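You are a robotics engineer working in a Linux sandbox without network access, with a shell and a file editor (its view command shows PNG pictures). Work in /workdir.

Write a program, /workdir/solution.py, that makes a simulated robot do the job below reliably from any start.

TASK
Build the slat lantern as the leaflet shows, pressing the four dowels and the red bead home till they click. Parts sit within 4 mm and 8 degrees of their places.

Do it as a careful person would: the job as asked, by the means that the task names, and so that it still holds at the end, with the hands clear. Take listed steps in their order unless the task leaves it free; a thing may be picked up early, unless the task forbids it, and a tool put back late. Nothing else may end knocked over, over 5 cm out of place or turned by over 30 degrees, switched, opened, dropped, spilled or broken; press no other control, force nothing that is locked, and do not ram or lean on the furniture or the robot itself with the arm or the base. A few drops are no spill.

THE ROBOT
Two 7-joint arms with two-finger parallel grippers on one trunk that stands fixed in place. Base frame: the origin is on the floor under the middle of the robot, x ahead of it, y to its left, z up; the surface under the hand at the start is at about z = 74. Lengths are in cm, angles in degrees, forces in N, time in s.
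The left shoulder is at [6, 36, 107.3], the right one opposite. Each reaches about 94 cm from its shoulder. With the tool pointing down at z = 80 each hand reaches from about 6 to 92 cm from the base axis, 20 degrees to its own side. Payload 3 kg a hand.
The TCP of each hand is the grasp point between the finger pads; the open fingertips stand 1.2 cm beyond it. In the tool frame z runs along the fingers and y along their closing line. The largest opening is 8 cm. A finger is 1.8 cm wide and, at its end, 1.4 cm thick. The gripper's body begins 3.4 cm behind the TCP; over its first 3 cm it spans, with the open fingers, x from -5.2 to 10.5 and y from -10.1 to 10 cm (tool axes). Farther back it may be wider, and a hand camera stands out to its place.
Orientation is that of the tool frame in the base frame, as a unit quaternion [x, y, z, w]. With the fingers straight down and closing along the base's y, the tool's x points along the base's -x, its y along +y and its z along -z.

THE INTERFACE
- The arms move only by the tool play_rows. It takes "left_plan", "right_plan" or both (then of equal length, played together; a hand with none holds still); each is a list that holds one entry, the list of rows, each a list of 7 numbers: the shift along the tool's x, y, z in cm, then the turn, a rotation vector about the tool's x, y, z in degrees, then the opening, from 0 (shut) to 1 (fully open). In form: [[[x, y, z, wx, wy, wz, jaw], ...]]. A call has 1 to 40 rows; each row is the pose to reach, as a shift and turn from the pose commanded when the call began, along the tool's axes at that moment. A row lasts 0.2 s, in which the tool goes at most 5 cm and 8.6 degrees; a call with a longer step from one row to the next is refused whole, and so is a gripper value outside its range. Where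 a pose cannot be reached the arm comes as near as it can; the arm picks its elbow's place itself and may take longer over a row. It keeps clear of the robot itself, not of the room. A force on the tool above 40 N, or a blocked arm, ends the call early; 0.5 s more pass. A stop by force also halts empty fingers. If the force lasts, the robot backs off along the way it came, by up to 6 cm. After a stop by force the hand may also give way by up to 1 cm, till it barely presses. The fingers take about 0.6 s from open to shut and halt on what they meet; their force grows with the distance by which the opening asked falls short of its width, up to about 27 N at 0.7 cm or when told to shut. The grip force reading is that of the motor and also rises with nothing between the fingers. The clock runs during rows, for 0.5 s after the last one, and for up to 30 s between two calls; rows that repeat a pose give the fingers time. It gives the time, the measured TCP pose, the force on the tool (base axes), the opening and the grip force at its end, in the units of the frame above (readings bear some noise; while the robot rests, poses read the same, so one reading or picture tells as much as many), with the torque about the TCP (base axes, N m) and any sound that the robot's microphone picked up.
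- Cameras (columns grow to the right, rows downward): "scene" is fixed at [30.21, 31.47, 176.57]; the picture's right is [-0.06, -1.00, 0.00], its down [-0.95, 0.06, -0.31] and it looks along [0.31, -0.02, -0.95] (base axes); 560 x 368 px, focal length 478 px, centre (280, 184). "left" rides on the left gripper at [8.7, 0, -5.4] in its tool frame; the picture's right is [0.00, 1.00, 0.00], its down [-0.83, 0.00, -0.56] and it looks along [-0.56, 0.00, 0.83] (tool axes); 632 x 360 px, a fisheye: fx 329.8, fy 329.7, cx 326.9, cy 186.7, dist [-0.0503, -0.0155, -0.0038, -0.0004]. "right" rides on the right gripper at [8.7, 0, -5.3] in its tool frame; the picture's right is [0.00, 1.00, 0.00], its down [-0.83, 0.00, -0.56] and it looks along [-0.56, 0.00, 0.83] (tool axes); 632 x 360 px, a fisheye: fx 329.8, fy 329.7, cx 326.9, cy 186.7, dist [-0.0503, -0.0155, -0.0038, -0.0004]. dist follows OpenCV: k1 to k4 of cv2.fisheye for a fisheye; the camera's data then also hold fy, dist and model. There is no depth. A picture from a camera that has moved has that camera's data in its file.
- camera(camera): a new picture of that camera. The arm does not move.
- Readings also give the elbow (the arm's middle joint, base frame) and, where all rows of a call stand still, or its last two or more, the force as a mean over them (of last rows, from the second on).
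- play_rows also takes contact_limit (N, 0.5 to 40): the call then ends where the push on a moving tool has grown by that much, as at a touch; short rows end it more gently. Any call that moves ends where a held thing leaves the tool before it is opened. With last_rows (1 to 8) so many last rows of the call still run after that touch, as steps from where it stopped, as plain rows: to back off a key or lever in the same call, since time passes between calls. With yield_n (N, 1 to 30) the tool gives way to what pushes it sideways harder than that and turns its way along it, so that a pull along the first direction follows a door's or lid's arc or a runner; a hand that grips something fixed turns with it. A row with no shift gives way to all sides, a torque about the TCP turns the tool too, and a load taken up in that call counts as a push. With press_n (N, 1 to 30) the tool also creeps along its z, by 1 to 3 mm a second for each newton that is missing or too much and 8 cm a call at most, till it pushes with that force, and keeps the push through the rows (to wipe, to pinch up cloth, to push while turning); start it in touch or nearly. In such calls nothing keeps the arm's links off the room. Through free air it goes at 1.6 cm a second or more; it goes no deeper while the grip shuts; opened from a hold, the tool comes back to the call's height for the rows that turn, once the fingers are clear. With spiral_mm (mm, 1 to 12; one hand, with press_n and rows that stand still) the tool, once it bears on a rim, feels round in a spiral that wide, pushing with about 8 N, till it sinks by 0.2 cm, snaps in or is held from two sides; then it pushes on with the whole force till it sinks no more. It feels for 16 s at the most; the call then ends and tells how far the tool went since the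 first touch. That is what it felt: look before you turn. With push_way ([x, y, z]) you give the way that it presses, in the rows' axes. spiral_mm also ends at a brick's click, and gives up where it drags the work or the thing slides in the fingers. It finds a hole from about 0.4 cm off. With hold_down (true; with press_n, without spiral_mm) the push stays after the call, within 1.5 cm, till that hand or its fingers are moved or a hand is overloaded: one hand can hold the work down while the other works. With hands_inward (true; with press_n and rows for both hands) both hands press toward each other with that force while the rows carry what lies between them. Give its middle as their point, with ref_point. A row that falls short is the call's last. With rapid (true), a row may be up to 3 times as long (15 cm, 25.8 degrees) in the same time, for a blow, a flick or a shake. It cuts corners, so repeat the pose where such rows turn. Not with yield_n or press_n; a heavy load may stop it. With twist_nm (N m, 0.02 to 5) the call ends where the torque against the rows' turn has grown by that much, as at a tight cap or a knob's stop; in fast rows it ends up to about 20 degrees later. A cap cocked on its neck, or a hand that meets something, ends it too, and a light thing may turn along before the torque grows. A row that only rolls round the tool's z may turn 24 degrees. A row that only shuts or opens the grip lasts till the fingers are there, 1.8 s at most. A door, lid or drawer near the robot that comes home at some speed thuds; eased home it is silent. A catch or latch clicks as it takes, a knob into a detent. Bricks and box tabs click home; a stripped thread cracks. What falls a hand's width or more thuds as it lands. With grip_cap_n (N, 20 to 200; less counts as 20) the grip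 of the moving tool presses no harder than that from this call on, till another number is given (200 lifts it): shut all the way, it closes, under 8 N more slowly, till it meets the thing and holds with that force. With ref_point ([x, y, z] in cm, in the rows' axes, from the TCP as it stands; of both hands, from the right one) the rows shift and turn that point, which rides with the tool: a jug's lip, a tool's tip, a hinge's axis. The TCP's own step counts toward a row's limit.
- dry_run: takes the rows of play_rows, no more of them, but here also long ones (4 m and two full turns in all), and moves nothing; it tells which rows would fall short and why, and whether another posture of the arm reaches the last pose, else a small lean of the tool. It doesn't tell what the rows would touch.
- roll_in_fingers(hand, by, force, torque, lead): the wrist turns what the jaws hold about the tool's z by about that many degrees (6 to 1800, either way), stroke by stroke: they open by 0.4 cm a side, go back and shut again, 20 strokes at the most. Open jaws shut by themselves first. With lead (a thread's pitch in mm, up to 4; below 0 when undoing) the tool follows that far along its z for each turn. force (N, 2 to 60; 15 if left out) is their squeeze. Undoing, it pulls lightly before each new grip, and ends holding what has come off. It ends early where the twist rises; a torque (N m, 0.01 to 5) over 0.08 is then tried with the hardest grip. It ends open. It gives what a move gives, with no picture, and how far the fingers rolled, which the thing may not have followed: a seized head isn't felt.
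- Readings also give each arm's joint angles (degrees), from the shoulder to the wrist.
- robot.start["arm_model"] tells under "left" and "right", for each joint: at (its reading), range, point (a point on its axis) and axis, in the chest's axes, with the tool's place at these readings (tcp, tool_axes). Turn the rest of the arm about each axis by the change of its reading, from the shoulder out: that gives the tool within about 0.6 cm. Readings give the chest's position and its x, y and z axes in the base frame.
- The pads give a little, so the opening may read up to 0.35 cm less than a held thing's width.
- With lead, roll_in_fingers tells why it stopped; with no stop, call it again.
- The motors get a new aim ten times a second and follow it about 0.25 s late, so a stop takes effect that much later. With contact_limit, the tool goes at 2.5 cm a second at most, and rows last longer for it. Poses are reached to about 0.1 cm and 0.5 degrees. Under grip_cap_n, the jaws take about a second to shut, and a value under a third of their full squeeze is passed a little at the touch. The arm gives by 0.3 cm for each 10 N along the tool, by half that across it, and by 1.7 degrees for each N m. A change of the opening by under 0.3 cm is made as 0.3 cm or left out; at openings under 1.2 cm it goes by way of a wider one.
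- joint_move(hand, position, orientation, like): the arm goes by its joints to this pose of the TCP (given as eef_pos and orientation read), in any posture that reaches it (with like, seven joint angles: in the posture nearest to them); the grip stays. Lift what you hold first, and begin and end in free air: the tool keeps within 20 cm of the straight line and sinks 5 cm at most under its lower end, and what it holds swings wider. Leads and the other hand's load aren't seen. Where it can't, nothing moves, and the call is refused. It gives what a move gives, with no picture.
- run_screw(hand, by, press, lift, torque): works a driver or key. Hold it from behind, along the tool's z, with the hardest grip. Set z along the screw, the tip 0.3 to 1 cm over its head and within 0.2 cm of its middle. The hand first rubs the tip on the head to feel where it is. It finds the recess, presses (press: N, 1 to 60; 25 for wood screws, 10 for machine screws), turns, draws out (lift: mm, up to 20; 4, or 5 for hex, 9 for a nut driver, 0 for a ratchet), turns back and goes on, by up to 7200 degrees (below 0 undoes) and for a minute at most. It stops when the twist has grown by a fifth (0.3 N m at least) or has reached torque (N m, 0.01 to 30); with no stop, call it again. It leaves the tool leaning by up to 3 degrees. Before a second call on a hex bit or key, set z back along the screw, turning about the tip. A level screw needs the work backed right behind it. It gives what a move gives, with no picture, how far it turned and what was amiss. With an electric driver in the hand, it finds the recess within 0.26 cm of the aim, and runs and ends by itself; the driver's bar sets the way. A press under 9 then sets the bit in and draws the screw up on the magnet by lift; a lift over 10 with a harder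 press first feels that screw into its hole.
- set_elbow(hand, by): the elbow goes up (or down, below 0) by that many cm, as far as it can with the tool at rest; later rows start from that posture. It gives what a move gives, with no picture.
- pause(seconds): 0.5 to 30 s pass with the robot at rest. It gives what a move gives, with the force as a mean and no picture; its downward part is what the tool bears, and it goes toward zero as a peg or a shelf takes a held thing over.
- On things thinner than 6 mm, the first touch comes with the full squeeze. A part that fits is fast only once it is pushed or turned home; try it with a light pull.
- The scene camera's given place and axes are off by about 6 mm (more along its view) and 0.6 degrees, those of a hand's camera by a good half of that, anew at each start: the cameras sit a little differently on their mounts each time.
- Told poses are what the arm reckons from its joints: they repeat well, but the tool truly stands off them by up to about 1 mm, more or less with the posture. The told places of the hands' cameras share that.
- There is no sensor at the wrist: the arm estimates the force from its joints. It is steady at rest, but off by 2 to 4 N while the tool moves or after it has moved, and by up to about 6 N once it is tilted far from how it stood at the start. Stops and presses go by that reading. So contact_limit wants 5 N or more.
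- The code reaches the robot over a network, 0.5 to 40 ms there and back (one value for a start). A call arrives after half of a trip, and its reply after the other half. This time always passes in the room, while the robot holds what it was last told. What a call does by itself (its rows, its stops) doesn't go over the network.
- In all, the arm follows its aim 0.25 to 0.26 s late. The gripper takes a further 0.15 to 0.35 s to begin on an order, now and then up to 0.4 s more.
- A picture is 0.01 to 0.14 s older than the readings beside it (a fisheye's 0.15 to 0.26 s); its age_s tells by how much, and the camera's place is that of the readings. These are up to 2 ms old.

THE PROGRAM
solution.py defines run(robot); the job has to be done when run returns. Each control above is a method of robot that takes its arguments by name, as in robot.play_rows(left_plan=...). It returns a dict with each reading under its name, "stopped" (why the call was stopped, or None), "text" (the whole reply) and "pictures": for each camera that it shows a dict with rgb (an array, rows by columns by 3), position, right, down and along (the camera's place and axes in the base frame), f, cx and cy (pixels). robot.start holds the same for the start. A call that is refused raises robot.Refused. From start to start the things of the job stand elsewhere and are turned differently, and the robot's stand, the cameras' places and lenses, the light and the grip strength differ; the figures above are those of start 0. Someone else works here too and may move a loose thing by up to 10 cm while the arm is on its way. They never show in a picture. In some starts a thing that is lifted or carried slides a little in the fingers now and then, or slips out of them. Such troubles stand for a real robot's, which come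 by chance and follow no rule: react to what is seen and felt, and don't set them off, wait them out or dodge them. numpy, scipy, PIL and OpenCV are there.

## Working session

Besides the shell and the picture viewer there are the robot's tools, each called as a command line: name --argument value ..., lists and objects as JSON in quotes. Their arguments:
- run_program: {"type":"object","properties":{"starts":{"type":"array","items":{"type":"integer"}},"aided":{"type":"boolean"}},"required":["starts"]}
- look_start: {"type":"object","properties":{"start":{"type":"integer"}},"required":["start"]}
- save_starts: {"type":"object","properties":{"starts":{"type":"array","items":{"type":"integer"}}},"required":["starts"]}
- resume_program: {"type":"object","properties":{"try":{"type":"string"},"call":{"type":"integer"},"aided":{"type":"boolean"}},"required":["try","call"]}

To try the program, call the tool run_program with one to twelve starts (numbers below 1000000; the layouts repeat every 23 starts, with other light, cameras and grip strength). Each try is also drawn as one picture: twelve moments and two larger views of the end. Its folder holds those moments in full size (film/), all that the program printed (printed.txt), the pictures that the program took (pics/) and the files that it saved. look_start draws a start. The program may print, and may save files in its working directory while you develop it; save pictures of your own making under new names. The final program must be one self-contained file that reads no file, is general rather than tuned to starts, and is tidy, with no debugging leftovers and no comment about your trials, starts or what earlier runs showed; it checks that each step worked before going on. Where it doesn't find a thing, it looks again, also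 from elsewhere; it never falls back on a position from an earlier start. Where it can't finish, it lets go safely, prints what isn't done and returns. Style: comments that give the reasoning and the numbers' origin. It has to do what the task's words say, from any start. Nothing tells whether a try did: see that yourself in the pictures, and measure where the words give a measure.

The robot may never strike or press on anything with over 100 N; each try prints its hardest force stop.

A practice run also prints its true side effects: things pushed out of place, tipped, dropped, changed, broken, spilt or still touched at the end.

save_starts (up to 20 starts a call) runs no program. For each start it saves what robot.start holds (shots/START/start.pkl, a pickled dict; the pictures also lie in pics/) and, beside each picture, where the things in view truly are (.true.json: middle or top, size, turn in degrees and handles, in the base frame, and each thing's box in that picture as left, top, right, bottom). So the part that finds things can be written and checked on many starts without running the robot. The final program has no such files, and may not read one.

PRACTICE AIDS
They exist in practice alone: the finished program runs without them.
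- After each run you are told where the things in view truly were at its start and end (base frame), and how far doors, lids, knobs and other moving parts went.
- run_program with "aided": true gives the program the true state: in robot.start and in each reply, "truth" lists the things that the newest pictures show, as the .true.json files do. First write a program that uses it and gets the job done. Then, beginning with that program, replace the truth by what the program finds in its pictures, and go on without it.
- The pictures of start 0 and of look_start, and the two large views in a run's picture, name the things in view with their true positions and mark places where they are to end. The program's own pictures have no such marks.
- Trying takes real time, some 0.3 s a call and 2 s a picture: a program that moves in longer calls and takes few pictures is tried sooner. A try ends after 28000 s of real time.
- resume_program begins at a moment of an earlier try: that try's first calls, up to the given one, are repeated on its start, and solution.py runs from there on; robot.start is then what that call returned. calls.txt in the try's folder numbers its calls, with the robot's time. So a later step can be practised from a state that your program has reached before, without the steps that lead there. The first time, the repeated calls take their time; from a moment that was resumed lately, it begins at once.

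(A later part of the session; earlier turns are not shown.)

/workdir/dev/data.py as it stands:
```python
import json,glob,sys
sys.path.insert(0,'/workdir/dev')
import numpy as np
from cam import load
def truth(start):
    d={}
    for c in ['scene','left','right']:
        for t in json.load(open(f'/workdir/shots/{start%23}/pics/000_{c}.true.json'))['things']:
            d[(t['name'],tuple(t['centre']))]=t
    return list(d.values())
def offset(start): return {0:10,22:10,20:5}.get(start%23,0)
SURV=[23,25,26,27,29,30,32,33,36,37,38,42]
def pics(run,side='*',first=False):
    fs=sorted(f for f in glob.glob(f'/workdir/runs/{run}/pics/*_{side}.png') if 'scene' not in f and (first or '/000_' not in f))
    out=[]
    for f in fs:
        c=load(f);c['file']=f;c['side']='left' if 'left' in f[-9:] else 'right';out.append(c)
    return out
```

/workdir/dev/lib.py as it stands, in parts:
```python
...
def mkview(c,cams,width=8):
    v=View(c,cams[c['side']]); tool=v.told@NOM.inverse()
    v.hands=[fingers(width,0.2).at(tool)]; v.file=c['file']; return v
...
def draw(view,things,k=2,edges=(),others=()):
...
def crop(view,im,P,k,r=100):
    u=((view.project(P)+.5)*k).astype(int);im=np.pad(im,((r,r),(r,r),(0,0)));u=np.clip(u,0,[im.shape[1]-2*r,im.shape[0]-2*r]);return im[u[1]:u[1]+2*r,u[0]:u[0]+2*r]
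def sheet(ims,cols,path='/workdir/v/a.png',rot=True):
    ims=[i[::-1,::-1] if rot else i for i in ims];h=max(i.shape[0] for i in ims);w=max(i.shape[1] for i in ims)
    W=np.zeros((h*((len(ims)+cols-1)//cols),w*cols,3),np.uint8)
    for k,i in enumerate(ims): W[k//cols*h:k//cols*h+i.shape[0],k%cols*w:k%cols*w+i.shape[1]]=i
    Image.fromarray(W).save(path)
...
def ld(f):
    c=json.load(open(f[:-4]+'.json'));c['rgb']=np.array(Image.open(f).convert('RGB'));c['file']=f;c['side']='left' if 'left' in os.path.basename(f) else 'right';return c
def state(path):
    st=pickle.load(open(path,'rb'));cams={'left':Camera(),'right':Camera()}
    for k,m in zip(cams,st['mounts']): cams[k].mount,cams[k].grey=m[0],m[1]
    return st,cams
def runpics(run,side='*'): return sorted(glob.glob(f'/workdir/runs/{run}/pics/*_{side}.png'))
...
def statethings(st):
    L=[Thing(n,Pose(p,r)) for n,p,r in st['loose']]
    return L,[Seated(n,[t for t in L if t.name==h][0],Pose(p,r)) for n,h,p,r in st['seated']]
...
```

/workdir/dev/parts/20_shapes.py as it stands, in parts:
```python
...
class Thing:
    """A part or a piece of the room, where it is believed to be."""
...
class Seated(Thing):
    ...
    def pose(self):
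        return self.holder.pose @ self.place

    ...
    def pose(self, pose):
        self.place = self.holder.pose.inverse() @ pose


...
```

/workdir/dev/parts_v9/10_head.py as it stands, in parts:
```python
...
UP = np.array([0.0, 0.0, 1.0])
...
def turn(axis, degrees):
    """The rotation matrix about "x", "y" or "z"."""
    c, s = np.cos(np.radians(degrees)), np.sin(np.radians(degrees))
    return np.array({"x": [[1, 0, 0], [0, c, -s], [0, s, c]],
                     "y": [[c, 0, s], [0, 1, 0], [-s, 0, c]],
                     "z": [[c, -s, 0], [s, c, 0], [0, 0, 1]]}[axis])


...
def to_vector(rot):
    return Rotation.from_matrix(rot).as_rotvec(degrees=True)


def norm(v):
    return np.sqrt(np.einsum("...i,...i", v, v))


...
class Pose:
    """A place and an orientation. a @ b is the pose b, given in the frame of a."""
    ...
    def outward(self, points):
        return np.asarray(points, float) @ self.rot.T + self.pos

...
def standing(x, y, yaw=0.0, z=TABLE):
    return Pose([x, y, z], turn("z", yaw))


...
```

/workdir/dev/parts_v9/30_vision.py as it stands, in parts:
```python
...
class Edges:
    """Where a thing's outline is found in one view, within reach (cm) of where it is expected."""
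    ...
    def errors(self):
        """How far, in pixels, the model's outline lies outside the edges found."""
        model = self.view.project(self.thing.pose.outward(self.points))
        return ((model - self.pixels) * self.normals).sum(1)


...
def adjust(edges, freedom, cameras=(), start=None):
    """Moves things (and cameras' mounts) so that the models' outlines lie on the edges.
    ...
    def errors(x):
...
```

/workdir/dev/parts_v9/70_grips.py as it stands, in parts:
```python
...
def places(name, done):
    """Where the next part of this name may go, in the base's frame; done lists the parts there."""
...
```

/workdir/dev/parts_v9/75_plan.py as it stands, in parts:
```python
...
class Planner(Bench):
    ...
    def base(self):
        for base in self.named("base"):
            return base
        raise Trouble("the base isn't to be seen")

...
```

View /workdir/v/a.png

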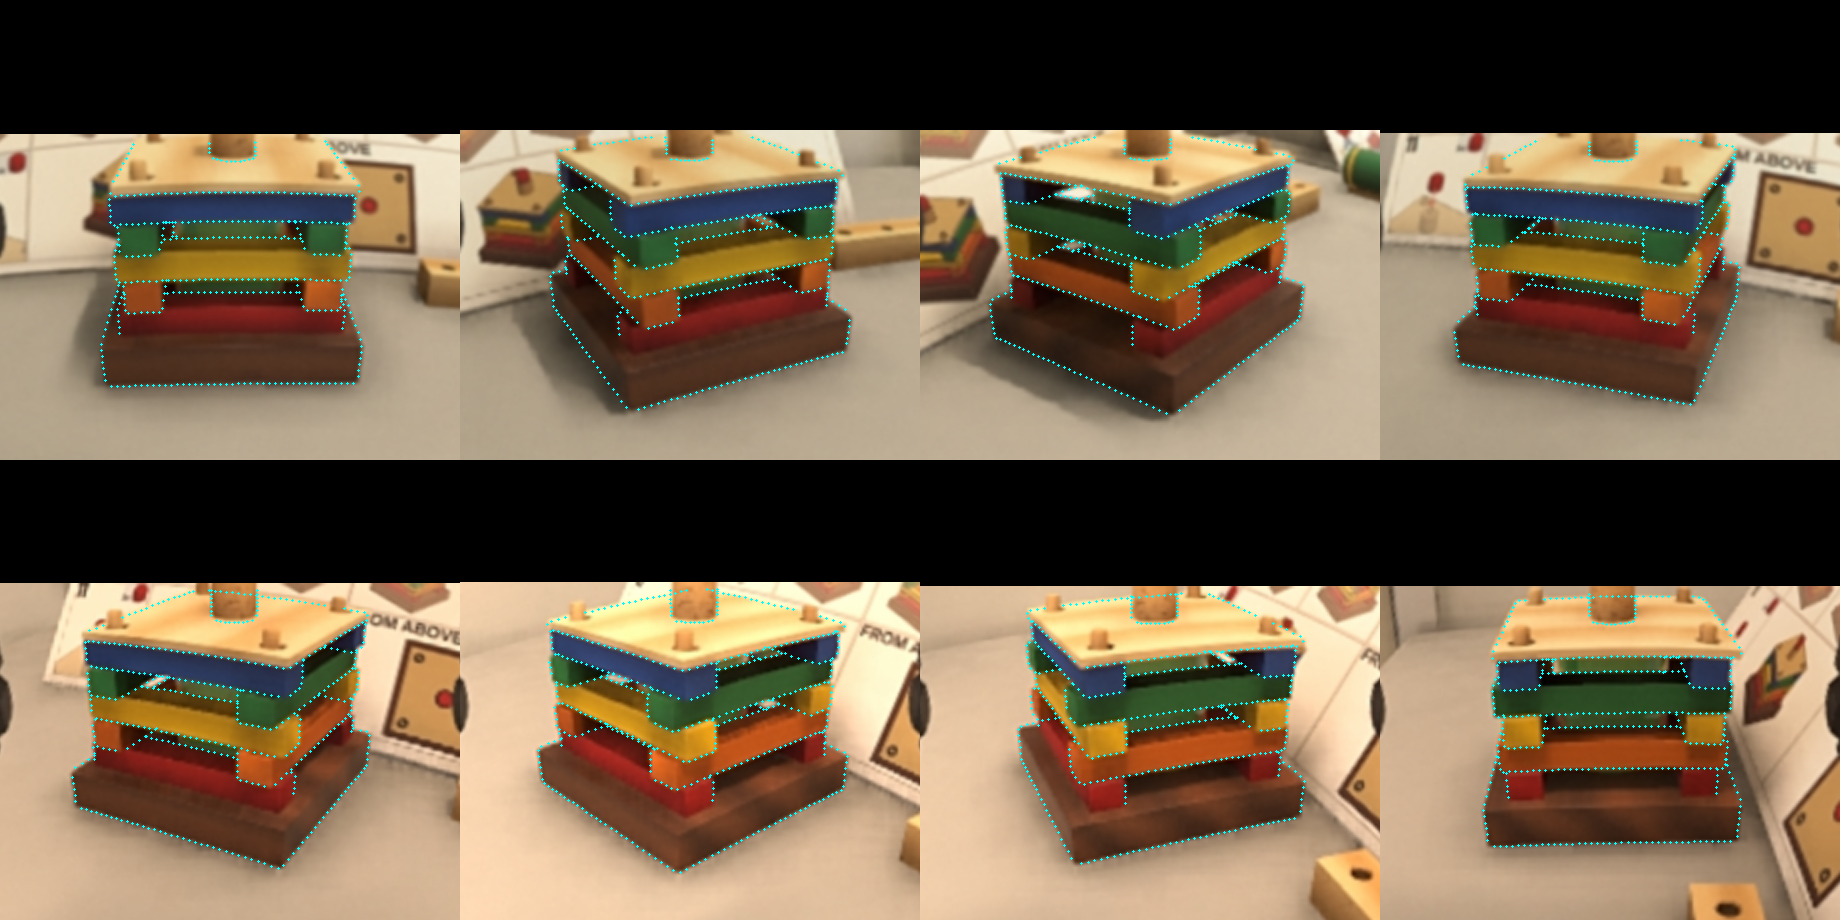

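```bash
cd /workdir/dev; cat parts/20_shapes.py; cat > t_zoom.py <<'E'
from lib import *
st,cams=state('/workdir/runs/033_start153/state0371.pkl')
L,S=statethings(st); base=[t for t in L if t.name=='base'][0]
base.pose=standing(74.83,13.68,91.2)
fs=[f for f in runpics('035_start153') if not os.path.basename(f).startswith('000')][-8:]
views=[mkview(ld(f),cams) for f in fs]
ims=[]
for v in (views[0],views[2],views[5],views[7]):
    im=draw(v,[base],6,others=S); ims.append(crop(v,im,base.pose.pos+UP*0.5,6,450)[150:700])
sheet(ims,2)
E
python3 t_zoom.py
```

```text
# ---------------------------------------------------------------------------------------------
# Shapes: every thing is a few convex solids
# ---------------------------------------------------------------------------------------------
def box_corners(low, high):
    return np.array(list(itertools.product(*zip(low, high))), float)


class Box:
    """A block between two corners. With a colour, its outline is looked for in pictures."""

    def __init__(self, low, high, colour=None):
        self.low, self.high = np.array(low, float), np.array(high, float)
        self.colour = colour
        self.corners = box_corners(low, high)

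    def distance(self, points):
        over = np.maximum(self.low - points, points - self.high)
        return norm(np.maximum(over, 0)) + np.minimum(over.max(-1), 0)

    def crossing(self, eye, ways):
        """The stretch, as shares of each way from the eye, that lies within the solid."""
        ways = np.where(np.abs(ways) < 1e-9, 1e-9, ways)
        a, b = (self.low - eye) / ways, (self.high - eye) / ways
        return np.minimum(a, b).max(-1), np.maximum(a, b).min(-1)

    def ticks(self):
        """Marks along each axis, 0.5 cm apart, or wider on a large solid."""
        step = max(0.5, norm(self.high - self.low) / 22)
        return [np.linspace(a, b, int(np.ceil((b - a) / step)) + 1)
                for a, b in zip(self.low, self.high)]

    @cached_property
    def skin(self):
        points = np.stack(np.meshgrid(*self.ticks()), -1).reshape(-1, 3)
        return points[self.distance(points) > -1e-6]


class Round(Box):
    """A convex body turned about z, from (height, radius) pairs; for distances, a cylinder."""

    def __init__(self, profile, colour=None):
        heights, radii = np.array(profile, float).T
        self.colour, self.radius = colour, radii.max()
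        self.low = np.array([-self.radius, -self.radius, heights.min()])
        self.high = np.array([self.radius, self.radius, heights.max()])
        self.corners = np.vstack([circle(r, 48) + UP * z for z, r in profile])

    def distance(self, points):
        over = np.stack([norm(points[..., :2]) - self.radius,
                         np.maximum(self.low[2] - points[..., 2], points[..., 2] - self.high[2])], -1)
        return norm(np.maximum(over, 0)) + np.minimum(over.max(-1), 0)

    def crossing(self, eye, ways):
        enter, leave = Box.crossing(self, eye, ways)
        a, b = (ways[:, :2] ** 2).sum(1) + 1e-12, ways[:, :2] @ eye[:2]
        square = b * b - a * (eye[:2] @ eye[:2] - self.radius ** 2)
        root = np.sqrt(np.maximum(square, 0))
        return np.maximum(enter, (-b - root) / a), np.minimum(leave, (-b + root) / a)

    @cached_property
    def skin(self):
        across, _, heights = self.ticks()
        return np.vstack([circle(self.radius, 3 * len(across)) + UP * z for z in heights])


def circle(radius, count):
    a = np.arange(count) * 2 * np.pi / count
    return np.stack([radius * np.cos(a), radius * np.sin(a), 0 * a], 1)


def block(long, wide, high, colour=None):
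    return Box([-long / 2, -wide / 2, 0], [long / 2, wide / 2, high], colour)


def post(radius, low, high, colour=None):
    return Round([(low, radius), (high, radius)], colour)


# The solids of each kind of thing, about the middle of its foot. Dowel and bead have eased ends.
BEAD_FOOT = [(0, 0.62), (0.03, 0.79), (0.09, 0.89), (0.2, 0.96), (0.4, BEAD_RADIUS)]
SOLIDS = {
    "base": [block(BASE_SIDE, BASE_SIDE, BASE_HIGH, "brown"),
             post(RING_RADIUS, BASE_HIGH, BASE_HIGH + RING_HIGH)],
    "tea light": [post(LIGHT_RADIUS, 0, LIGHT_HIGH, "white"),
                  post(LIGHT_RADIUS, LIGHT_HIGH - 0.01, LIGHT_HIGH, "white"),
                  post(FLAME_RADIUS, LIGHT_HIGH, FLAME_TOP)],
    "shade": [post(SHADE_RADIUS, 0, SHADE_HIGH, "tint")],
    "rack": [block(RACK_LONG, RACK_WIDE, RACK_HIGH, "wood")],
    "dowel": [Round([(0, 0.3), (0.1, DOWEL_RADIUS), (DOWEL_LONG - 0.1, DOWEL_RADIUS),
                     (DOWEL_LONG, 0.3)], "wood")],
    "roof": [block(ROOF_SIDE, ROOF_SIDE, ROOF_HIGH, "wood"),
             post(KNOB_RADIUS, ROOF_HIGH, KNOB_TOP), post(PIN_RADIUS, KNOB_TOP, PIN_TOP)],
    "bead": [Round(BEAD_FOOT + [(1.65, BEAD_RADIUS), (1.87, 0.93), (2.03, 0.72), (BEAD_HIGH, 0.45)], "red")],
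    "hole": [post(0.41, -0.19, -0.18, "black")],  # in the base, under its chamfer
    **{colour + " slat": [block(SLAT_LONG, SLAT_WIDE, SLAT_HIGH, colour)] for colour in LAYERS},
}


class Thing:
    """A part or a piece of the room, where it is believed to be."""

    def __init__(self, name, pose, solids=None):
        self.name, self.pose = name, pose
        self.solids = SOLIDS[name] if solids is None else solids
        self.low = np.min([s.low for s in self.solids], 0)
        self.high = np.max([s.high for s in self.solids], 0)
        self.bounds = np.vstack([box_corners(s.low, s.high) for s in self.solids])
        self.centre, self.kind = (self.low + self.high) / 2, name.split()[-1]

    @property
    def is_round(self):
        return isinstance(self.solids[0], Round)

    @property
    def rests(self):
        """Whether it rests squarely on the table, whichever side is up."""
        return np.abs(self.pose.rot[2]).max() > 0.9999 and abs(self.lowest - TABLE) < 0.05

    @property
    def stands(self):
        return self.rests and self.pose.tilt < 1

    @property
    def lowest(self):
        return self.pose.outward(self.bounds)[:, 2].min()

    def at(self, pose):
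        twin = copy.copy(self)
        twin.pose = pose
        return twin

    @property
    def middle(self):
        return self.pose.outward(self.centre)

    def turned(self, rot):
        """The thing, turned in its own axes about its middle."""
        return self.at(self.pose @ Pose(self.centre, rot) @ Pose(-self.centre))

    def laid(self, point, rot):
        """The thing on the table, in an orientation, with its middle over a point."""
        twin = self.at(Pose(point, rot) @ Pose(-self.centre))
        return twin.at(twin.pose.lifted(TABLE - twin.lowest))

    def corners(self):
        return self.pose.outward(np.vstack([s.corners for s in self.solids]))

    def skin(self):
        """Points on the surface."""
        return self.pose.outward(np.vstack([s.skin for s in self.solids]))

    def distance(self, points):
        own = self.pose.inward(points)
        return np.min([s.distance(own) for s in self.solids], 0)

    def hides(self, eye, points, depth=0.25):
        """Which points lie at least depth behind the thing's surface, seen from the eye."""
        eye, hidden = self.pose.inward(eye), np.zeros(len(points), bool)
        ways = self.pose.inward(points) - eye
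        for solid in self.solids:
            enter, leave = solid.crossing(eye, ways)
            hidden |= (np.minimum(leave, 1) - np.maximum(enter, 0)) * norm(ways) > depth
        return hidden


# How a thing can rest: as it should, and the ways in which it may have fallen.
UPRIGHT, ON_END, ON_SIDE = np.eye(3), turn("y", -90), turn("x", 90)
OVER = turn("x", 180)
TIPPED = turn("x", 22)  # let go like this, bead and tea light fall onto their feet; they topple from 37 on
REVERSIBLE = ("slat", "dowel", "bead", "shade")  # these are the same either way up


def turns_of(thing):
    """The turns about its axis that leave a thing looking the same."""
    step = 15 if thing.is_round else 90 if thing.kind in ("roof", "base") else 180
    return [Pose(rot=turn("z", yaw)) for yaw in range(0, 360, step)]


class Seated(Thing):
    """A part that sits on another thing, at a place in that one's frame, and moves with it."""

    def __init__(self, name, holder, place):
        self.holder, self.home = holder, True  # a push fit is not home till it has clicked
        super().__init__(name, holder.pose @ place)

    @property
    def pose(self):
        return self.holder.pose @ self.place

    @pose.setter
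    def pose(self, pose):
        self.place = self.holder.pose.inverse() @ pose


# The hand in the tool frame, from the given measures and from its outline as the other hand's
# camera sees it: body, the small box on its back, camera, camera's stalk, wrist, wrist's knob.
TIP = 1.2  # the fingertips stand this far beyond the TCP
HAND = Thing("hand", Pose(), [
    Box([-2.1, -10.15, -12.5], [2.1, 10.1, -3.4]), Box([-5.3, -1.8, -8.2], [-2, 1.8, -4.4]),
    Box([7.2, -1.7, -8.4], [11.1, 1.7, -4.9]), Box([2, -0.7, -10], [7.5, 0.7, -7]),
    post(4.5, -29, -9.5), Box([-3, 0, -15.5], [3, 9.2, -11])])


@lru_cache(maxsize=256)
def fingers(width, fat=0.0):
    """Both fingers at an opening: the pad's end, the slanting part and the thick root."""
    solids = []
    for half, inner, outer, back, front in ((0.9, 0.0, 1.4, -1.0, TIP), (1.0, 0.5, 2.1, -1.8, -0.9),
                                            (1.1, 0.7, 2.7, -3.5, -1.6)):
        for side in (1, -1):
            ys = sorted((side * (width / 2 + inner - fat), side * (width / 2 + outer + fat)))
            solids.append(Box([-half - fat, ys[0], back], [half + fat, ys[1], front + fat]))
    return Thing("fingers", Pose(), solids)


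LEAFLET_WIDE, LEAFLET_HIGH, LEAFLET_LEAN = 42.6, 30.3, 27.0  # an A3 board on a folded stand
TABLE_DEEP = 50.0
OWN_WIDE = 74.1  # farther than this from the table's left edge lies another kit, which is left alone
WALL_GAP = 3.15  # between the table's left edge and the wall


def leaflet(foot):
    half = LEAFLET_WIDE / 2
    return Thing("leaflet", foot @ Pose(rot=turn("y", LEAFLET_LEAN)),
                 [Box([0, -half, 0], [2, half, LEAFLET_HIGH])])


class Room:
    """All that is not a part, from the table's near left corner and the middle of the leaflet's foot."""

    def __init__(self, corner, foot):
        def piece(name, origin, low, high):
            return Thing(name, origin, [Box(low, high)])

        self.corner, self.foot, self.leaflet = corner, foot, leaflet(foot)
        half = LEAFLET_WIDE / 2
        self.table = piece("table", corner, [-0.5, -200, -10], [100, 0.5, 0])
        self.furniture = [
            self.table, self.leaflet, leaflet(corner @ Pose([31.2, -102.5, 0])),
            piece("stand", foot, [1, -half, 0], [19, half, 2]),
            piece("stand", foot, [6, -half, 0], [19, half, 11]),
            piece("stand", foot, [12, -half, 0], [19, half, 22]),
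            piece("wall", corner, [-120, WALL_GAP, -80], [100, 50, 150]),
            piece("wall", corner, [TABLE_DEEP + 1, -200, -80], [100, 50, 150]),
            piece("door frame", corner, [-2.2, WALL_GAP - 1.8, -80], [3.5, WALL_GAP, 150]),
            piece("door handle", corner, [-22, WALL_GAP - 7, 25.5], [-7, WALL_GAP, 30]),
            piece("other kit", corner, [4, -79, 0], [15.5, -OWN_WIDE, 3.3]),
            piece("other kit", corner, [18.5, -79, 0], [28.7, -OWN_WIDE, 5]),
            piece("other kit", corner, [2.5, -92, 0], [31, -82, 5]),
            piece("other kit", corner, [2.5, -140, 0], [31, -92, 10])]

    def on_table(self, points, inset=0.0):
        """Which points lie over the part of the table that belongs to this job."""
        own, behind = self.corner.inward(points), self.foot.inward(points)
        return ((own[..., 0] > inset) & (own[..., 0] < TABLE_DEEP - inset)
                & (own[..., 1] < -inset) & (own[..., 1] > inset - OWN_WIDE)
                & ((behind[..., 0] < -inset) | (np.abs(behind[..., 1]) > LEAFLET_WIDE / 2 + inset)))


class Space:
    """What a hand has to keep clear of: loose things as points, large ones as solids."""

    def __init__(self, loose, large):
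        self.things = [*loose, *large]
        self.skins = [t.skin() for t in loose]
        self.axes = np.array([t.pose.rot for t in self.things])
        shifts = np.array([t.pose.pos @ t.pose.rot for t in self.things])
        self.low, self.high = shifts + [t.low for t in self.things], shifts + [t.high for t in self.things]

    def touched(self, body, margin):
        """The things that a body comes nearer to than margin."""
        spread = body.pose.outward(body.bounds) @ self.axes
        near = ((spread.min(1) < self.high + margin) & (spread.max(1) > self.low - margin)).all(1)
        found = set()
        for i in np.flatnonzero(near):
            solid, points = (body, self.skins[i]) if i < len(self.skins) else (self.things[i], body.skin())
            own = solid.pose.inward(points)
            points = points[((own > solid.low - margin) & (own < solid.high + margin)).all(1)]
            if len(points) and solid.distance(points).min() < margin:
                found.add(self.things[i])
        return found
```

View /workdir/v/a.png

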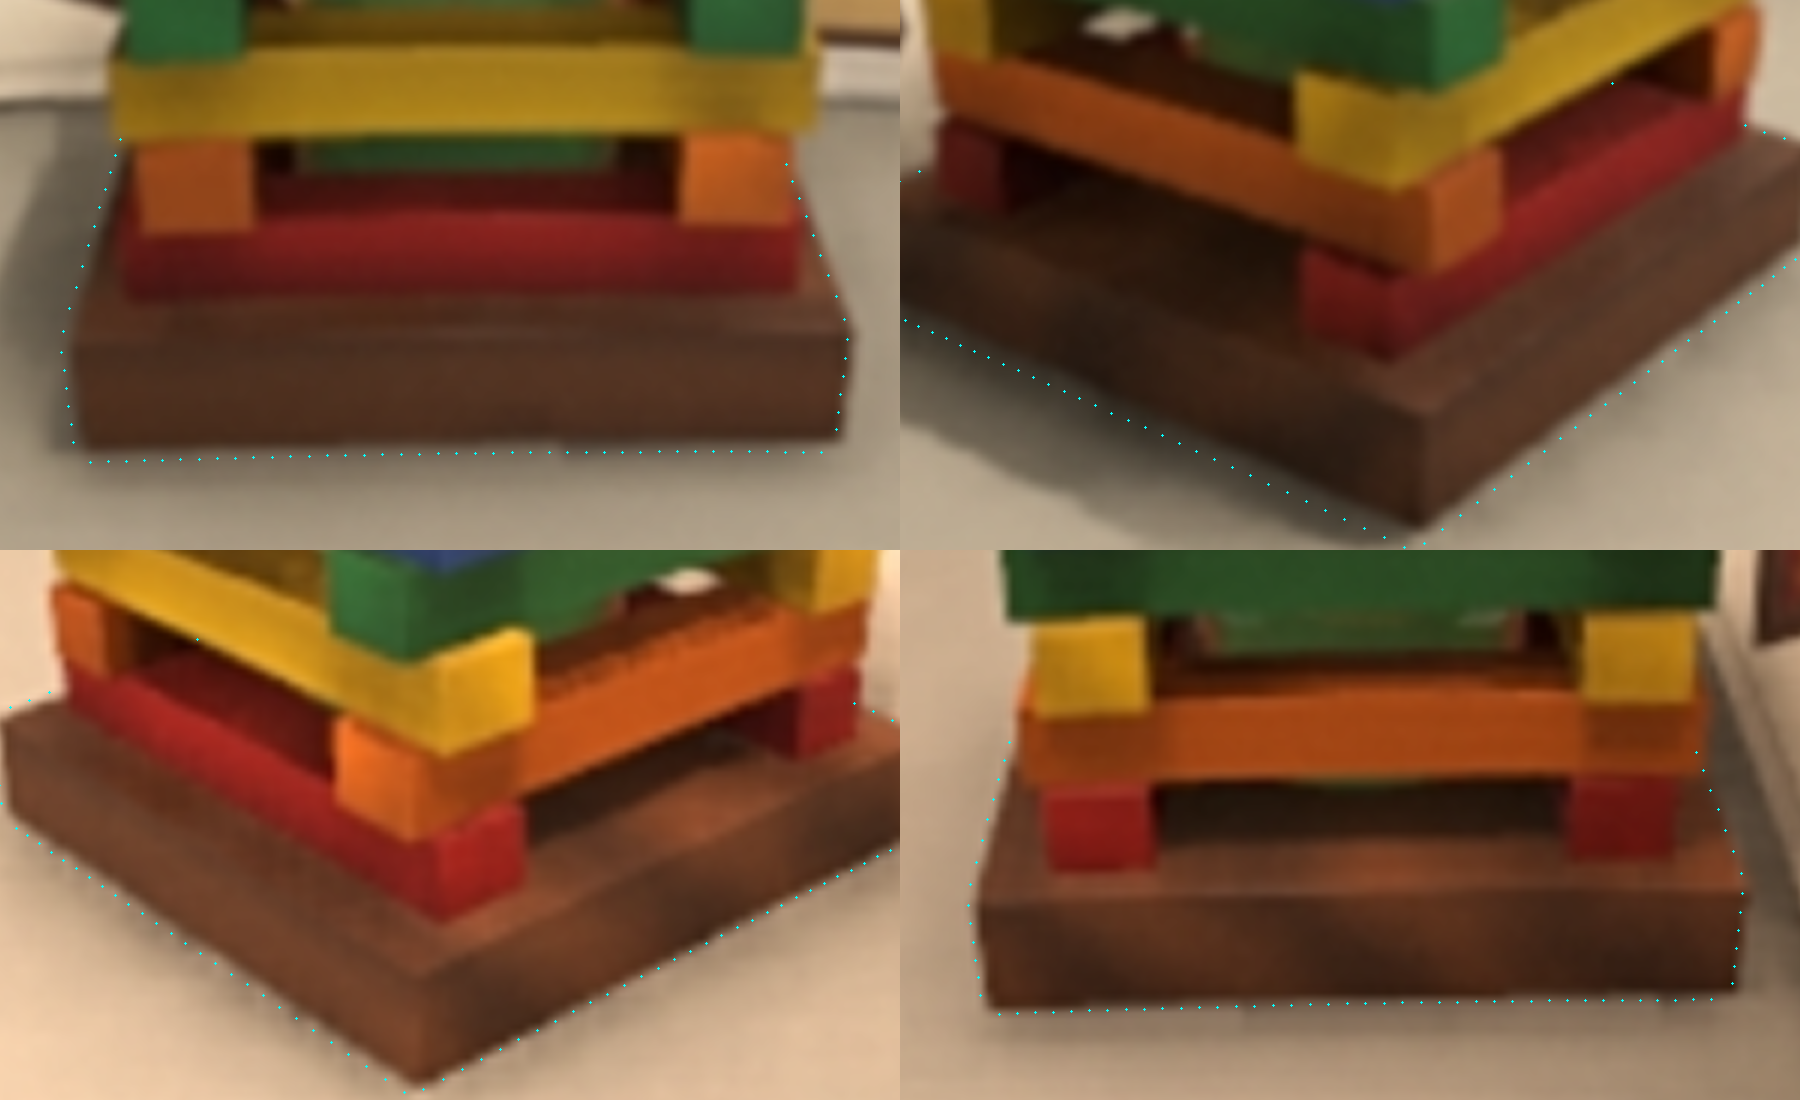

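```bash
cd /workdir/dev; cat > t_side2.py <<'E'
from lib import *
st,cams=state('/workdir/runs/033_start153/state0371.pkl')
L,S=statethings(st); base=[t for t in L if t.name=='base'][0]
base.pose=standing(74.83,13.68,91.2)
fs=[f for f in runpics('035_start153') if not os.path.basename(f).startswith('000')][-8:]
views=[mkview(ld(f),cams) for f in fs]
parts=[]
for t in S:
    if t.kind in('slat','roof'):
        n=min(places(t.name,[]),key=lambda p:norm(p.pos-t.place.pos)+0.01*norm(to_vector(p.rot.T@t.place.rot)))
        parts.append(Thing(t.name,base.pose@Pose([*t.place.pos[:2],n.pos[2]],turn('z',t.place.yaw))))
scene=[base]+parts+[t for t in S if t.kind not in('slat','roof')]
def report(tag):
    print(tag)
    for v in views:
        e=Edges(base,v,0.4,scene); r=e.errors()*norm(base.pose.outward(e.points)-v.pose.pos)/v.focal[0]
        z=e.points[:,2]; print('  bottom %.2f (%d) vertical %.2f (%d) top %.2f (%d)'%tuple(x for m in (z<0.05,(z>0.3)&(z<2.1),z>2.35) for x in (np.median(r[m]),m.sum())), end=' | ')
        o=[]
        for t in parts:
            if t.kind=='slat':
                e=Edges(t,v,0.3,scene); r=e.errors()*norm(t.pose.outward(e.points)-v.pose.pos)/v.focal[0]; z=e.points[:,2]
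                o.append(np.c_[r,z])
        r,z=np.vstack(o).T; print('slats bottom %.2f (%d) vertical %.2f (%d) top %.2f (%d)'%tuple(x for m in (z<0.05,(z>0.3)&(z<1.2),z>1.45) for x in (np.median(r[m]),m.sum())))
report('as calibrated')
start={t:t.pose for t in parts}
for reach in (.4,.25,.2):
    E=[Edges(t,v,reach,scene) for t in parts for v in views]
    adjust(E,{t:(.1,.1,0,0,0,1) for t in parts},list(cams.values()),start)
print([c.mount for c in cams.values()], [m[0] for m in st['mounts']])
report('mounts fitted on slats')
for t in parts: print(t.name,t.pose.pos)
E
python3 t_side2.py
```

```text
as calibrated
  bottom 0.13 (25) vertical -0.01 (6) top 0.02 (12) | slats bottom -0.03 (98) vertical -0.13 (15) top 0.05 (30)
  bottom 0.16 (32) vertical -0.06 (4) top -0.02 (4) | slats bottom 0.02 (102) vertical -0.04 (17) top 0.02 (23)
  bottom 0.22 (35) vertical -0.02 (5) top -0.06 (4) | slats bottom 0.07 (83) vertical 0.09 (20) top -0.04 (16)
  bottom 0.09 (28) vertical 0.02 (6) top 0.13 (3) | slats bottom -0.05 (106) vertical 0.03 (22) top 0.06 (23)
  bottom 0.11 (34) vertical 0.01 (6) top 0.09 (4) | slats bottom -0.03 (100) vertical -0.09 (21) top 0.05 (22)
  bottom 0.05 (35) vertical -0.00 (6) top 0.12 (5) | slats bottom -0.06 (95) vertical 0.09 (19) top 0.15 (17)
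  bottom 0.05 (35) vertical 0.01 (6) top 0.08 (4) | slats bottom -0.06 (96) vertical -0.12 (21) top 0.16 (15)
  bottom 0.06 (25) vertical 0.00 (6) top 0.11 (8) | slats bottom -0.11 (75) vertical -0.08 (19) top 0.14 (11)
[array([ 0.151,  0.079,  0.046,  0.259, -0.033,  0.356]), array([-0.022,  0.253, -0.555,  0.164, -0.339,  0.224])] [array([ 0.068, -0.145,  0.187, -0.16 ,  0.115,  0.258]), array([-0.112,  0.063, -0.356, -0.177, -0.267,  0.209])]
mounts fitted on slats
  bottom 0.13 (24) vertical -0.03 (6) top 0.13 (11) | slats bottom -0.00 (99) vertical -0.01 (17) top 0.05 (30)
  bottom 0.15 (31) vertical -0.11 (4) top -0.00 (4) | slats bottom 0.01 (101) vertical -0.01 (19) top 0.04 (24)
  bottom 0.22 (35) vertical -0.07 (5) top -0.05 (4) | slats bottom 0.03 (86) vertical 0.00 (21) top 0.00 (16)
  bottom 0.09 (28) vertical -0.01 (6) top 0.13 (3) | slats bottom -0.02 (113) vertical -0.00 (24) top 0.05 (22)
  bottom 0.11 (35) vertical -0.02 (6) top 0.06 (4) | slats bottom 0.00 (109) vertical -0.01 (19) top 0.04 (21)
  bottom 0.07 (34) vertical -0.11 (5) top 0.05 (4) | slats bottom 0.01 (103) vertical 0.01 (21) top 0.01 (19)
  bottom 0.06 (34) vertical -0.02 (6) top 0.07 (4) | slats bottom -0.00 (98) vertical 0.00 (24) top 0.03 (14)
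  bottom 0.07 (25) vertical -0.03 (6) top 0.04 (8) | slats bottom -0.00 (77) vertical 0.00 (18) top 0.03 (12)
red slat [79.163 13.71  76.4  ]
red slat [70.542 13.458 76.4  ]
orange slat [74.989  9.155 77.9  ]
orange slat [74.756 17.791 77.9  ]
yellow slat [79.164 13.637 79.4  ]
yellow slat [70.552 13.385 79.4  ]
green slat [75.009  9.192 80.9  ]
green slat [74.776 17.807 80.9  ]
blue slat [79.244 13.525 82.4  ]
blue slat [70.587 13.42  82.4  ]
roof [75.086 13.397 83.9  ]
```

```bash
cd /workdir/dev; cat parts/50_finding.py | sed -n 1,329p
```

```text
# ---------------------------------------------------------------------------------------------
# Finding things
# ---------------------------------------------------------------------------------------------
def find_leaflet(views):
    """The middle of the leaflet's foot: where its border is brightest against its surroundings."""
    def border(inset):
        half, up = LEAFLET_WIDE / 2 - inset, np.linspace(2, 14, 9)
        sides = [np.stack([0 * up, 0 * up + y, up], 1) for y in (-half, half)]
        foot = [[0, y, inset] for y in np.linspace(-19, 19, 18)]
        return leaflet(Pose()).pose.outward(np.vstack([*sides, foot]))

    def contrast(feet, inset):
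        total, count = 0, 0
        for view in views:
            inner, outer = (feet[:, None] + border(d) for d in (inset, -inset))
            seen = (view.shows(inner.reshape(-1, 3)) & view.shows(outer.reshape(-1, 3))).reshape(len(feet), -1)
            white = view.colour("white")
            rise = sample(white, view.project(inner)) - sample(white, view.project(outer))
            total, count = total + (np.clip(rise, -1, 1) * seen).sum(1), count + seen.sum(1)
        return total / np.maximum(count, 24)

    # The first search covers all places from which the parts in front of it could be reached.
    best = np.array([82.0, 16.0, TABLE])
    for long, wide, step in ((14, 24, 0.7), (1, 1, 0.1)):
        feet = best + np.mgrid[-long:long:step, -wide:wide:step, 0:1].reshape(3, -1).T
        scores = contrast(feet, max(step, 0.3))
        best = feet[np.argmax(scores)]
    return Pose(best) if scores.max() > 0.3 else None


def find_room(views):
    """The room, from the leaflet and from the two edges of the table that lie near it."""
    foot = find_leaflet(views)
    if foot is None:
        return None

    def edge(lines, across):
        """The line along which the brightness steps most steadily, away from coloured things."""
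        steps = 0
        for view in views:
            sides = [view.project(lines + d * np.array(across)) for d in (-0.25, 0.25, -0.9, 0.9)]
            white = [sample(view.colour("white"), side) for side in sides]
            step = white[0] - white[1] - (white[2] - white[3]) * 0.25 / 0.9  # less a shadow's even slope
            step *= np.min([sample(view.colour("dull"), side) for side in sides], 0)
            step *= view.shows(lines.reshape(-1, 3), [leaflet(foot)], 8).reshape(step.shape)
            steps = steps + np.abs(np.clip(step, -0.1, 0.1).mean(1)) + np.abs(np.median(step, 1))
        return lines[np.argmax(steps), 0]

    side = foot.outward(np.mgrid[-26:16:0.5, 28:44:0.1, 0:1].transpose(2, 1, 3, 0)[:, :, 0])
    front = foot.outward(np.mgrid[-38:-25:0.1, -15:25:0.5, 0:1].transpose(1, 2, 3, 0)[:, :, 0])
    return Room(standing(edge(front, [1, 0, 0])[0], edge(side, [0, 1, 0])[1]), foot)


# How each kind is sought from above: its colour, the height at which it is cut, and the length
# and width of that cut (no width: a disc). Of the shade, which is clear, only the rim is sure to show.
LOOKS = {"base": ("brown", BASE_HIGH, BASE_SIDE, BASE_SIDE),
         "roof": ("wood", ROOF_HIGH, ROOF_SIDE, ROOF_SIDE),
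         "rack": ("wood", RACK_HIGH, RACK_LONG, RACK_WIDE),
         "shade": ("glass", SHADE_HIGH, 2 * SHADE_RADIUS, None),
         **{c + " slat": (c, SLAT_HIGH, SLAT_LONG, SLAT_WIDE) for c in LAYERS},
         "tea light": ("white", LIGHT_HIGH, 2 * LIGHT_RADIUS, None),
         "bead": ("red", SLAT_HIGH, 2 * BEAD_RADIUS, None)}
CELL, VOXEL = 1 / 3, 0.4


def stencil(long, wide, yaw, hollow):
    """A filter that gives the mean within a shape less the mean over a band around it."""
    half = int((np.hypot(long, wide or 0) / 2 + 1.5) / CELL)
    points = np.mgrid[-half:half + 1, -half:half + 1, 0:1].transpose(1, 2, 3, 0)[:, :, 0] * CELL
    shape = block(long, wide, 99) if wide else post(long / 2, 0, 99)
    out = shape.distance(points @ turn("z", yaw) + 50 * UP)
    inside, band = np.clip(0.5 - out / CELL, 0, 1), (out > 0.35) & (out < 1.2)
    inside *= (out > -0.35) | (not hollow)
    return (inside / inside.sum() - band / band.sum()).astype(np.float32)


class Overview:
    """The table as seen from above, put together from several views."""

    def __init__(self, views, room):
        self.views, self.room, self.cuts = views, room, {}
        cells = np.mgrid[-3:TABLE_DEEP + 2:CELL, -OWN_WIDE - 3:3:CELL, 0:1]
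        self.grid = room.corner.outward(cells.transpose(1, 2, 3, 0)[:, :, 0])

    def sheet(self, colour, height):
        """The colour's map on a level plane; near and steep views count most."""
        if height not in self.cuts:
            points, cut = self.grid.reshape(-1, 3) + height * UP, []
            for view in self.views:
                ray = view.pose.pos - points
                weight = view.shows(points, [self.room.leaflet]) * (ray[:, 2] / norm(ray) ** 2) ** 2
                cut.append((view.project(points), weight))
            self.cuts[height] = cut
        total = sum(weight * sample(view.colour(colour), pixels)
                    for view, (pixels, weight) in zip(self.views, self.cuts[height]))
        weights = sum(weight for _, weight in self.cuts[height])
        sheet = np.where(weights > 0, total / (weights + 1e-12), np.median(total / (weights + 1e-12)))
        return sheet.reshape(self.grid.shape[:2]).astype(np.float32)

    def guesses(self, name, known, rise=0.0):
        """Likely poses of a kind of thing that stands at some rise, the best first, away from known things."""
        colour, height, long, wide = LOOKS[name]
        sheet = self.sheet(colour, rise + height)
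        if name == "rack":  # the roof is of the same wood; lying behind the rack, it shows in the upper cut alone
            sheet = np.minimum(sheet, self.sheet(colour, rise + 0.2))
        yaws = np.arange(0, 90 if wide == long else 180, 5) if wide else [0]
        scores = np.array([cv2.filter2D(sheet, -1, stencil(long, wide, yaw, name == "shade"))
                           for yaw in yaws])
        score = scores.max(0) * self.room.on_table(self.grid, 0.3)
        for thing in known:
            score[thing.distance(self.grid + 0.2 * UP) < 0.5] = 0
        for _ in range(6):
            cell = np.unravel_index(np.argmax(score), score.shape)
            if score[cell] < 0.22:
                return
            guess = Thing(name, standing(*self.grid[cell][:2], yaws[np.argmax(scores[:, cell[0], cell[1]])]))
            yield guess.at(guess.pose.lifted(rise))
            score[guess.distance(self.grid + 0.2 * UP) < 0.8] = 0


def best_views(thing, views, others, count=5):
    """The nearest views that show much of a thing."""
    def shown(view):
        return view.shows(thing.skin()[::7], [t for t in others if t is not thing]).mean() > 0.45

    return sorted(filter(shown, views), key=lambda v: norm(v.pose.pos - thing.middle))[:count]


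def freedom_of(thing):
    """How a thing can be out of place: one that rests on the table can only shift and turn on it."""
    if not thing.rests:
        return ASKEW
    upward = np.abs(thing.pose.rot[2]).round()
    return np.r_[3 * (1 - upward), 30 * upward * [1, 1, not thing.is_round]]


def share_of(colour, points, views, others=(), unseen=0.0):
    """How much of what the views show of some points has a colour; unseen, if they show none of them."""
    seen = np.array([view.shows(points, others) for view in views])
    values = np.array([sample(view.colour(colour), view.project(points)) for view in views])
    return (values * seen).sum() / seen.sum() if seen.any() else unseen


def has_flame(light, views):
    """Tells the tea light from other bright spots, and its top from its foot."""
    body = Thing(light.name, light.pose, light.solids[:1])
    return share_of("dull", light.pose.outward(np.outer((2.1, 2.4, 2.7), UP)), views, [body]) < 0.5


def is_wood(dowel, views, others):
    """Where a dowel is, nearly all of its axis shows wood; where there is none, half of it at the most."""
    return share_of("wood", dowel.pose.outward(np.outer(np.arange(0.3, DOWEL_LONG, 0.4), UP)), views, others) > 0.88


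def is_whole(slat, views, others):
    """A slat that has been shifted along itself still fits by its long edges; but then one end is bare."""
    ends = [slat.pose.outward(box_corners([x - 0.1, -0.5, 0.4], [x + 0.1, 0.5, 1.1])) for x in (-5.1, 5.1)]
    return all(share_of(slat.solids[0].colour, end, views, [t for t in others if t is not slat], 1) > 0.25 for end in ends)


def hole_evidence(slat, views, others):
    """Tells a slat's top from its side, which is nearly as wide: above 0 if the holes are seen where
    they should be, below 0 if they aren't. A hole is darker than the paint by 0.6 and more."""
    darker = []
    for view, x, top in itertools.product(views, (-HOLE, HOLE), (0, 1)):
        spots = slat.pose.outward([[x + aside, 0, top * SLAT_HIGH] for aside in (0, -0.9, 0.9)])
        facing = (2 * top - 1) * slat.pose.rot[:, 2] @ unit(view.pose.pos - spots[0])
        if facing > 0.4 and view.shows(spots, others).all():
            black = sample(view.colour("black"), view.project(spots))
            darker.append(black[0] - black[1:].mean())
    return np.clip(np.median(darker) - 0.3, -0.3, 0.3) if darker else 0.0


def find(names, views, room, known=(), count=5):
    """Seeks one thing for each of the names and fits it to count views; gives those found."""
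    overview, found = Overview(views, room), []
    for name in (n for n in LOOKS if n in names):
        wanted = names.count(name)
        for guess in overview.guesses(name, [*known, *found]):
            others = [*known, *found, room.leaflet]
            seen_in = best_views(guess, views, others, count)
            if not seen_in or fit(guess, seen_in, freedom_of(guess), others, (1.0, 0.5, 0.3)) < enough(guess):
                continue
            if any(t.distance(guess.middle) < 0.3 for t in [*known, *found]):
                continue
            if name == "tea light" and not has_flame(guess, seen_in):
                continue
            found.append(guess)
            wanted -= 1
            if not wanted:
                break
    return found


def carve(colour, views, room, known):
    """Points in space that have a colour from all sides and belong to no known thing, each with the
    number of views that show it against another colour."""
    cells = np.mgrid[0:TABLE_DEEP:VOXEL, -OWN_WIDE:2:VOXEL, VOXEL:DOWEL_TOP + 3:VOXEL]
    points = room.corner.outward(cells.reshape(3, -1).T)
    coloured = np.array([sample(view.colour(colour), view.project(points)) > 0.5 for view in views])
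    kept = np.flatnonzero(coloured.sum(0) >= 2)
    kept = kept[np.all([t.distance(points[kept]) > 0.3 for t in [*known, *room.furniture[1:]]], 0)]
    alike = [room.leaflet, *(t for t in known if any(s.colour == colour for s in t.solids))]
    points, (hits, misses) = points[kept], np.zeros((2, len(kept)))
    for view, has_colour in zip(views, coloured[:, kept]):
        eye, seen = view.pose.pos, view.shows(points, [t for t in known if t.kind != "shade"])
        behind = np.any([t.hides(eye, eye + 4 * (points - eye), 0) for t in alike], 0)
        hits, misses = hits + (seen & has_colour & ~behind), misses + (seen & ~has_colour)
    weights = hits - 3 * misses
    best = np.argsort(-weights, kind="stable")[:min((weights >= 1).sum(), 1500)]
    return points[best], weights[best]


def clouds(points, weights, half, radius):
    """The points within a capsule, for the few places where it holds the most weight."""
    chance = np.random.default_rng(0)
    for _ in range(5):
        if len(points) < 8:
            return
        a, b = points[chance.choice(len(points), (2, 3000), p=weights / weights.sum())]
        offsets, axes = points - (a + b)[:, None] / 2, unit(b - a)[:, None]
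        inside = norm(offsets - axes * np.clip((offsets * axes).sum(-1, keepdims=True), -half, half)) < radius
        inside = inside[np.argmax(inside @ weights)]
        if inside.sum() >= 8:
            yield points[inside]
        points, weights = points[~inside], weights[~inside]


def settled(thing):
    """The thing at rest on the table, if it is nearly so."""
    if thing.kind in REVERSIBLE and thing.pose.tilt > 90:
        thing = thing.turned(OVER)
    if thing.is_round and thing.pose.tilt > 8:
        thing = thing.turned(turn("z", heading(thing.pose.rot[2]) - 90))  # its y axis upward
    rot = thing.pose.rot
    axis = np.argmax(np.abs(rot[2]))
    lean = swing(rot[:, axis] * np.sign(rot[2, axis]), UP)
    laid = thing.laid(thing.middle, from_vector(lean) @ rot)
    moved = laid.pose.outward(thing.bounds) - thing.pose.outward(thing.bounds)
    return laid if np.abs(moved[:, 2]).max() < 0.45 else thing


# The half length and the radius of a capsule that holds a part.
CAPSULES = {"slat": (4.8, 1.3), "dowel": (4.8, 0.5), "roof": (0, 8), "bead": (0, 1.4), "shade": (0, 4.4)}


def poses_for(name, views, room, known):
    """Rough poses of a part that may have fallen: from its colour in space, or by heights if it has none."""
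    part = Thing(name, Pose())
    lying = [turn("z", yaw) @ ON_SIDE for yaw in range(0, 180, 30)]
    if part.kind in ("light", "shade", "roof"):
        overview = Overview(views, room)
        for rise in (0, SLAT_HIGH, BASE_HIGH):
            yield from (guess.pose for guess in overview.guesses(name, [], rise))
    if part.kind == "light":  # on its rim, or overturned and propped up by its flame
        spots = [guess.pose.pos + UP * 1.3 for guess in overview.guesses(name, known, 0.6)][:3]
        for spot, tilt, yaw in itertools.product(spots, (90, 138), range(0, 360, 60)):
            yield Pose(spot, turn("z", yaw) @ turn("x", tilt)) @ Pose(-UP * LIGHT_HIGH / 2)
    if part.kind not in CAPSULES:
        return
    colour = "wood" if part.kind == "dowel" else LOOKS[name][0]
    for cloud in clouds(*carve(colour, views, room, known), *CAPSULES[part.kind]):
        longest, _, thinnest = np.linalg.svd(cloud - cloud.mean(0), full_matrices=False)[2]
        along = frame(UP, longest, UP + 0.01).rot
        rots = {"slat": [along @ turn("z", roll) @ ON_END for roll in (0, 30, 60, 90, 135)],
                "dowel": [along],
                "roof": [frame(UP, thinnest * np.sign(thinnest[2]), longest).rot @ turn("z", yaw)
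                         for yaw in (0, 30, 60)],
                "bead": [UPRIGHT, *lying], "shade": lying}
        yield from (Pose(cloud.mean(0), rot) @ Pose(-part.centre) for rot in rots[part.kind])


def find_anyhow(name, views, room, known):
    """Seeks a part that may lie in any way, also on top of others; gives it, or None."""
    def fitted(thing, freedom, reaches):
        others = [*known, room.leaflet]
        return fit(thing, best_views(thing, views, others), freedom, others, reaches)

    def is_possible(thing):
        """It has to be borne by something, and to be clear of all but what it may hang on or stand in."""
        gaps = {t: t.distance(thing.skin()).min() for t in [*known, room.table]}
        sunk = any(gap < -0.35 and t.kind not in ("dowel", "shade") for t, gap in gaps.items())
        twin = any(t.name == name and t.distance(thing.middle) < 0 for t in known)
        if min(gaps.values()) > 0.4 or sunk or twin:
            return False
        if thing.kind == "dowel":
            return is_wood(thing, views, known)
        return thing.kind != "light" or has_flame(thing, best_views(thing, views, known))

    def likelihood(thing):
        """Where it fits as well, a thing is rather taken to stand as it should."""
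        score = fitted(thing, freedom_of(thing), (0.3,)) + 0.04 * thing.stands + 0.03 * thing.rests
        if thing.kind == "slat":
            score += 0.4 * hole_evidence(thing, best_views(thing, views, known), known)
        return score

    guesses = [Thing(name, pose) for pose in poses_for(name, views, room, known)]
    found = find([name], views, room, known) + [
        settled(g) for g in guesses if fitted(g, (1.5, 1.5, 1.5, 20, 20, 20), (1.2, 0.8, 0.5, 0.3)) > enough(g)]
    scored = [(score, t) for score, t in zip(map(likelihood, found), found) if score > enough(t) and is_possible(t)]
    trace("anyhow", name, [(round(float(s), 2), t.middle, round(t.pose.tilt), bool(t.rests)) for s, t in scored])  # DEV
    return max(scored, key=lambda pair: pair[0])[1] if scored else None


def is_mark(name):
    """Things with long, sharp edges serve as marks for the calibration."""
    return name.split()[-1] in ("base", "roof", "rack", "slat")


def calibrate(views, things):
    """Fits the cameras' mounts, together with the marks, to views from several sides."""
    marks = [t for t in things if is_mark(t.name)]
    cameras = list({id(v.camera): v.camera for v in views}.values())
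    for reach in (0.8, 0.4, 0.25):
        edges = [Edges(t, v, reach, things) for t in marks for v in views
                 if norm(t.middle - v.pose.pos) < 50]
        adjust(edges, {t: ON_TABLE for t in marks}, cameras)


def along_grain(base, views, others):
    """The base's pose with its x axis along the grain, where the brightness varies least."""
    spots = np.mgrid[-5.6:5.7:0.4, -5.6:5.7:0.4, 0:1].transpose(1, 2, 3, 0)[:, :, 0]
    bare = (norm(spots) > RING_RADIUS + 0.7) & (np.abs(np.abs(spots[..., :2]) - HOLE).max(-1) > 0.9)
    points, streaks = base.pose.outward(spots + UP * BASE_HIGH), np.zeros(2)
    for view in best_views(base, views, others, 3):
        seen = bare & view.shows(points.reshape(-1, 3), [t for t in others if t is not base]).reshape(bare.shape)
        white = np.where(seen, sample(view.colour("white"), view.project(points)), np.nan)
        streaks += [np.nanmedian(np.abs(w[4:] - 2 * w[2:-2] + w[:-4])) for w in (white, white.T)]
    return base.pose @ Pose(rot=turn("z", 90 * np.argmin(streaks)))
```

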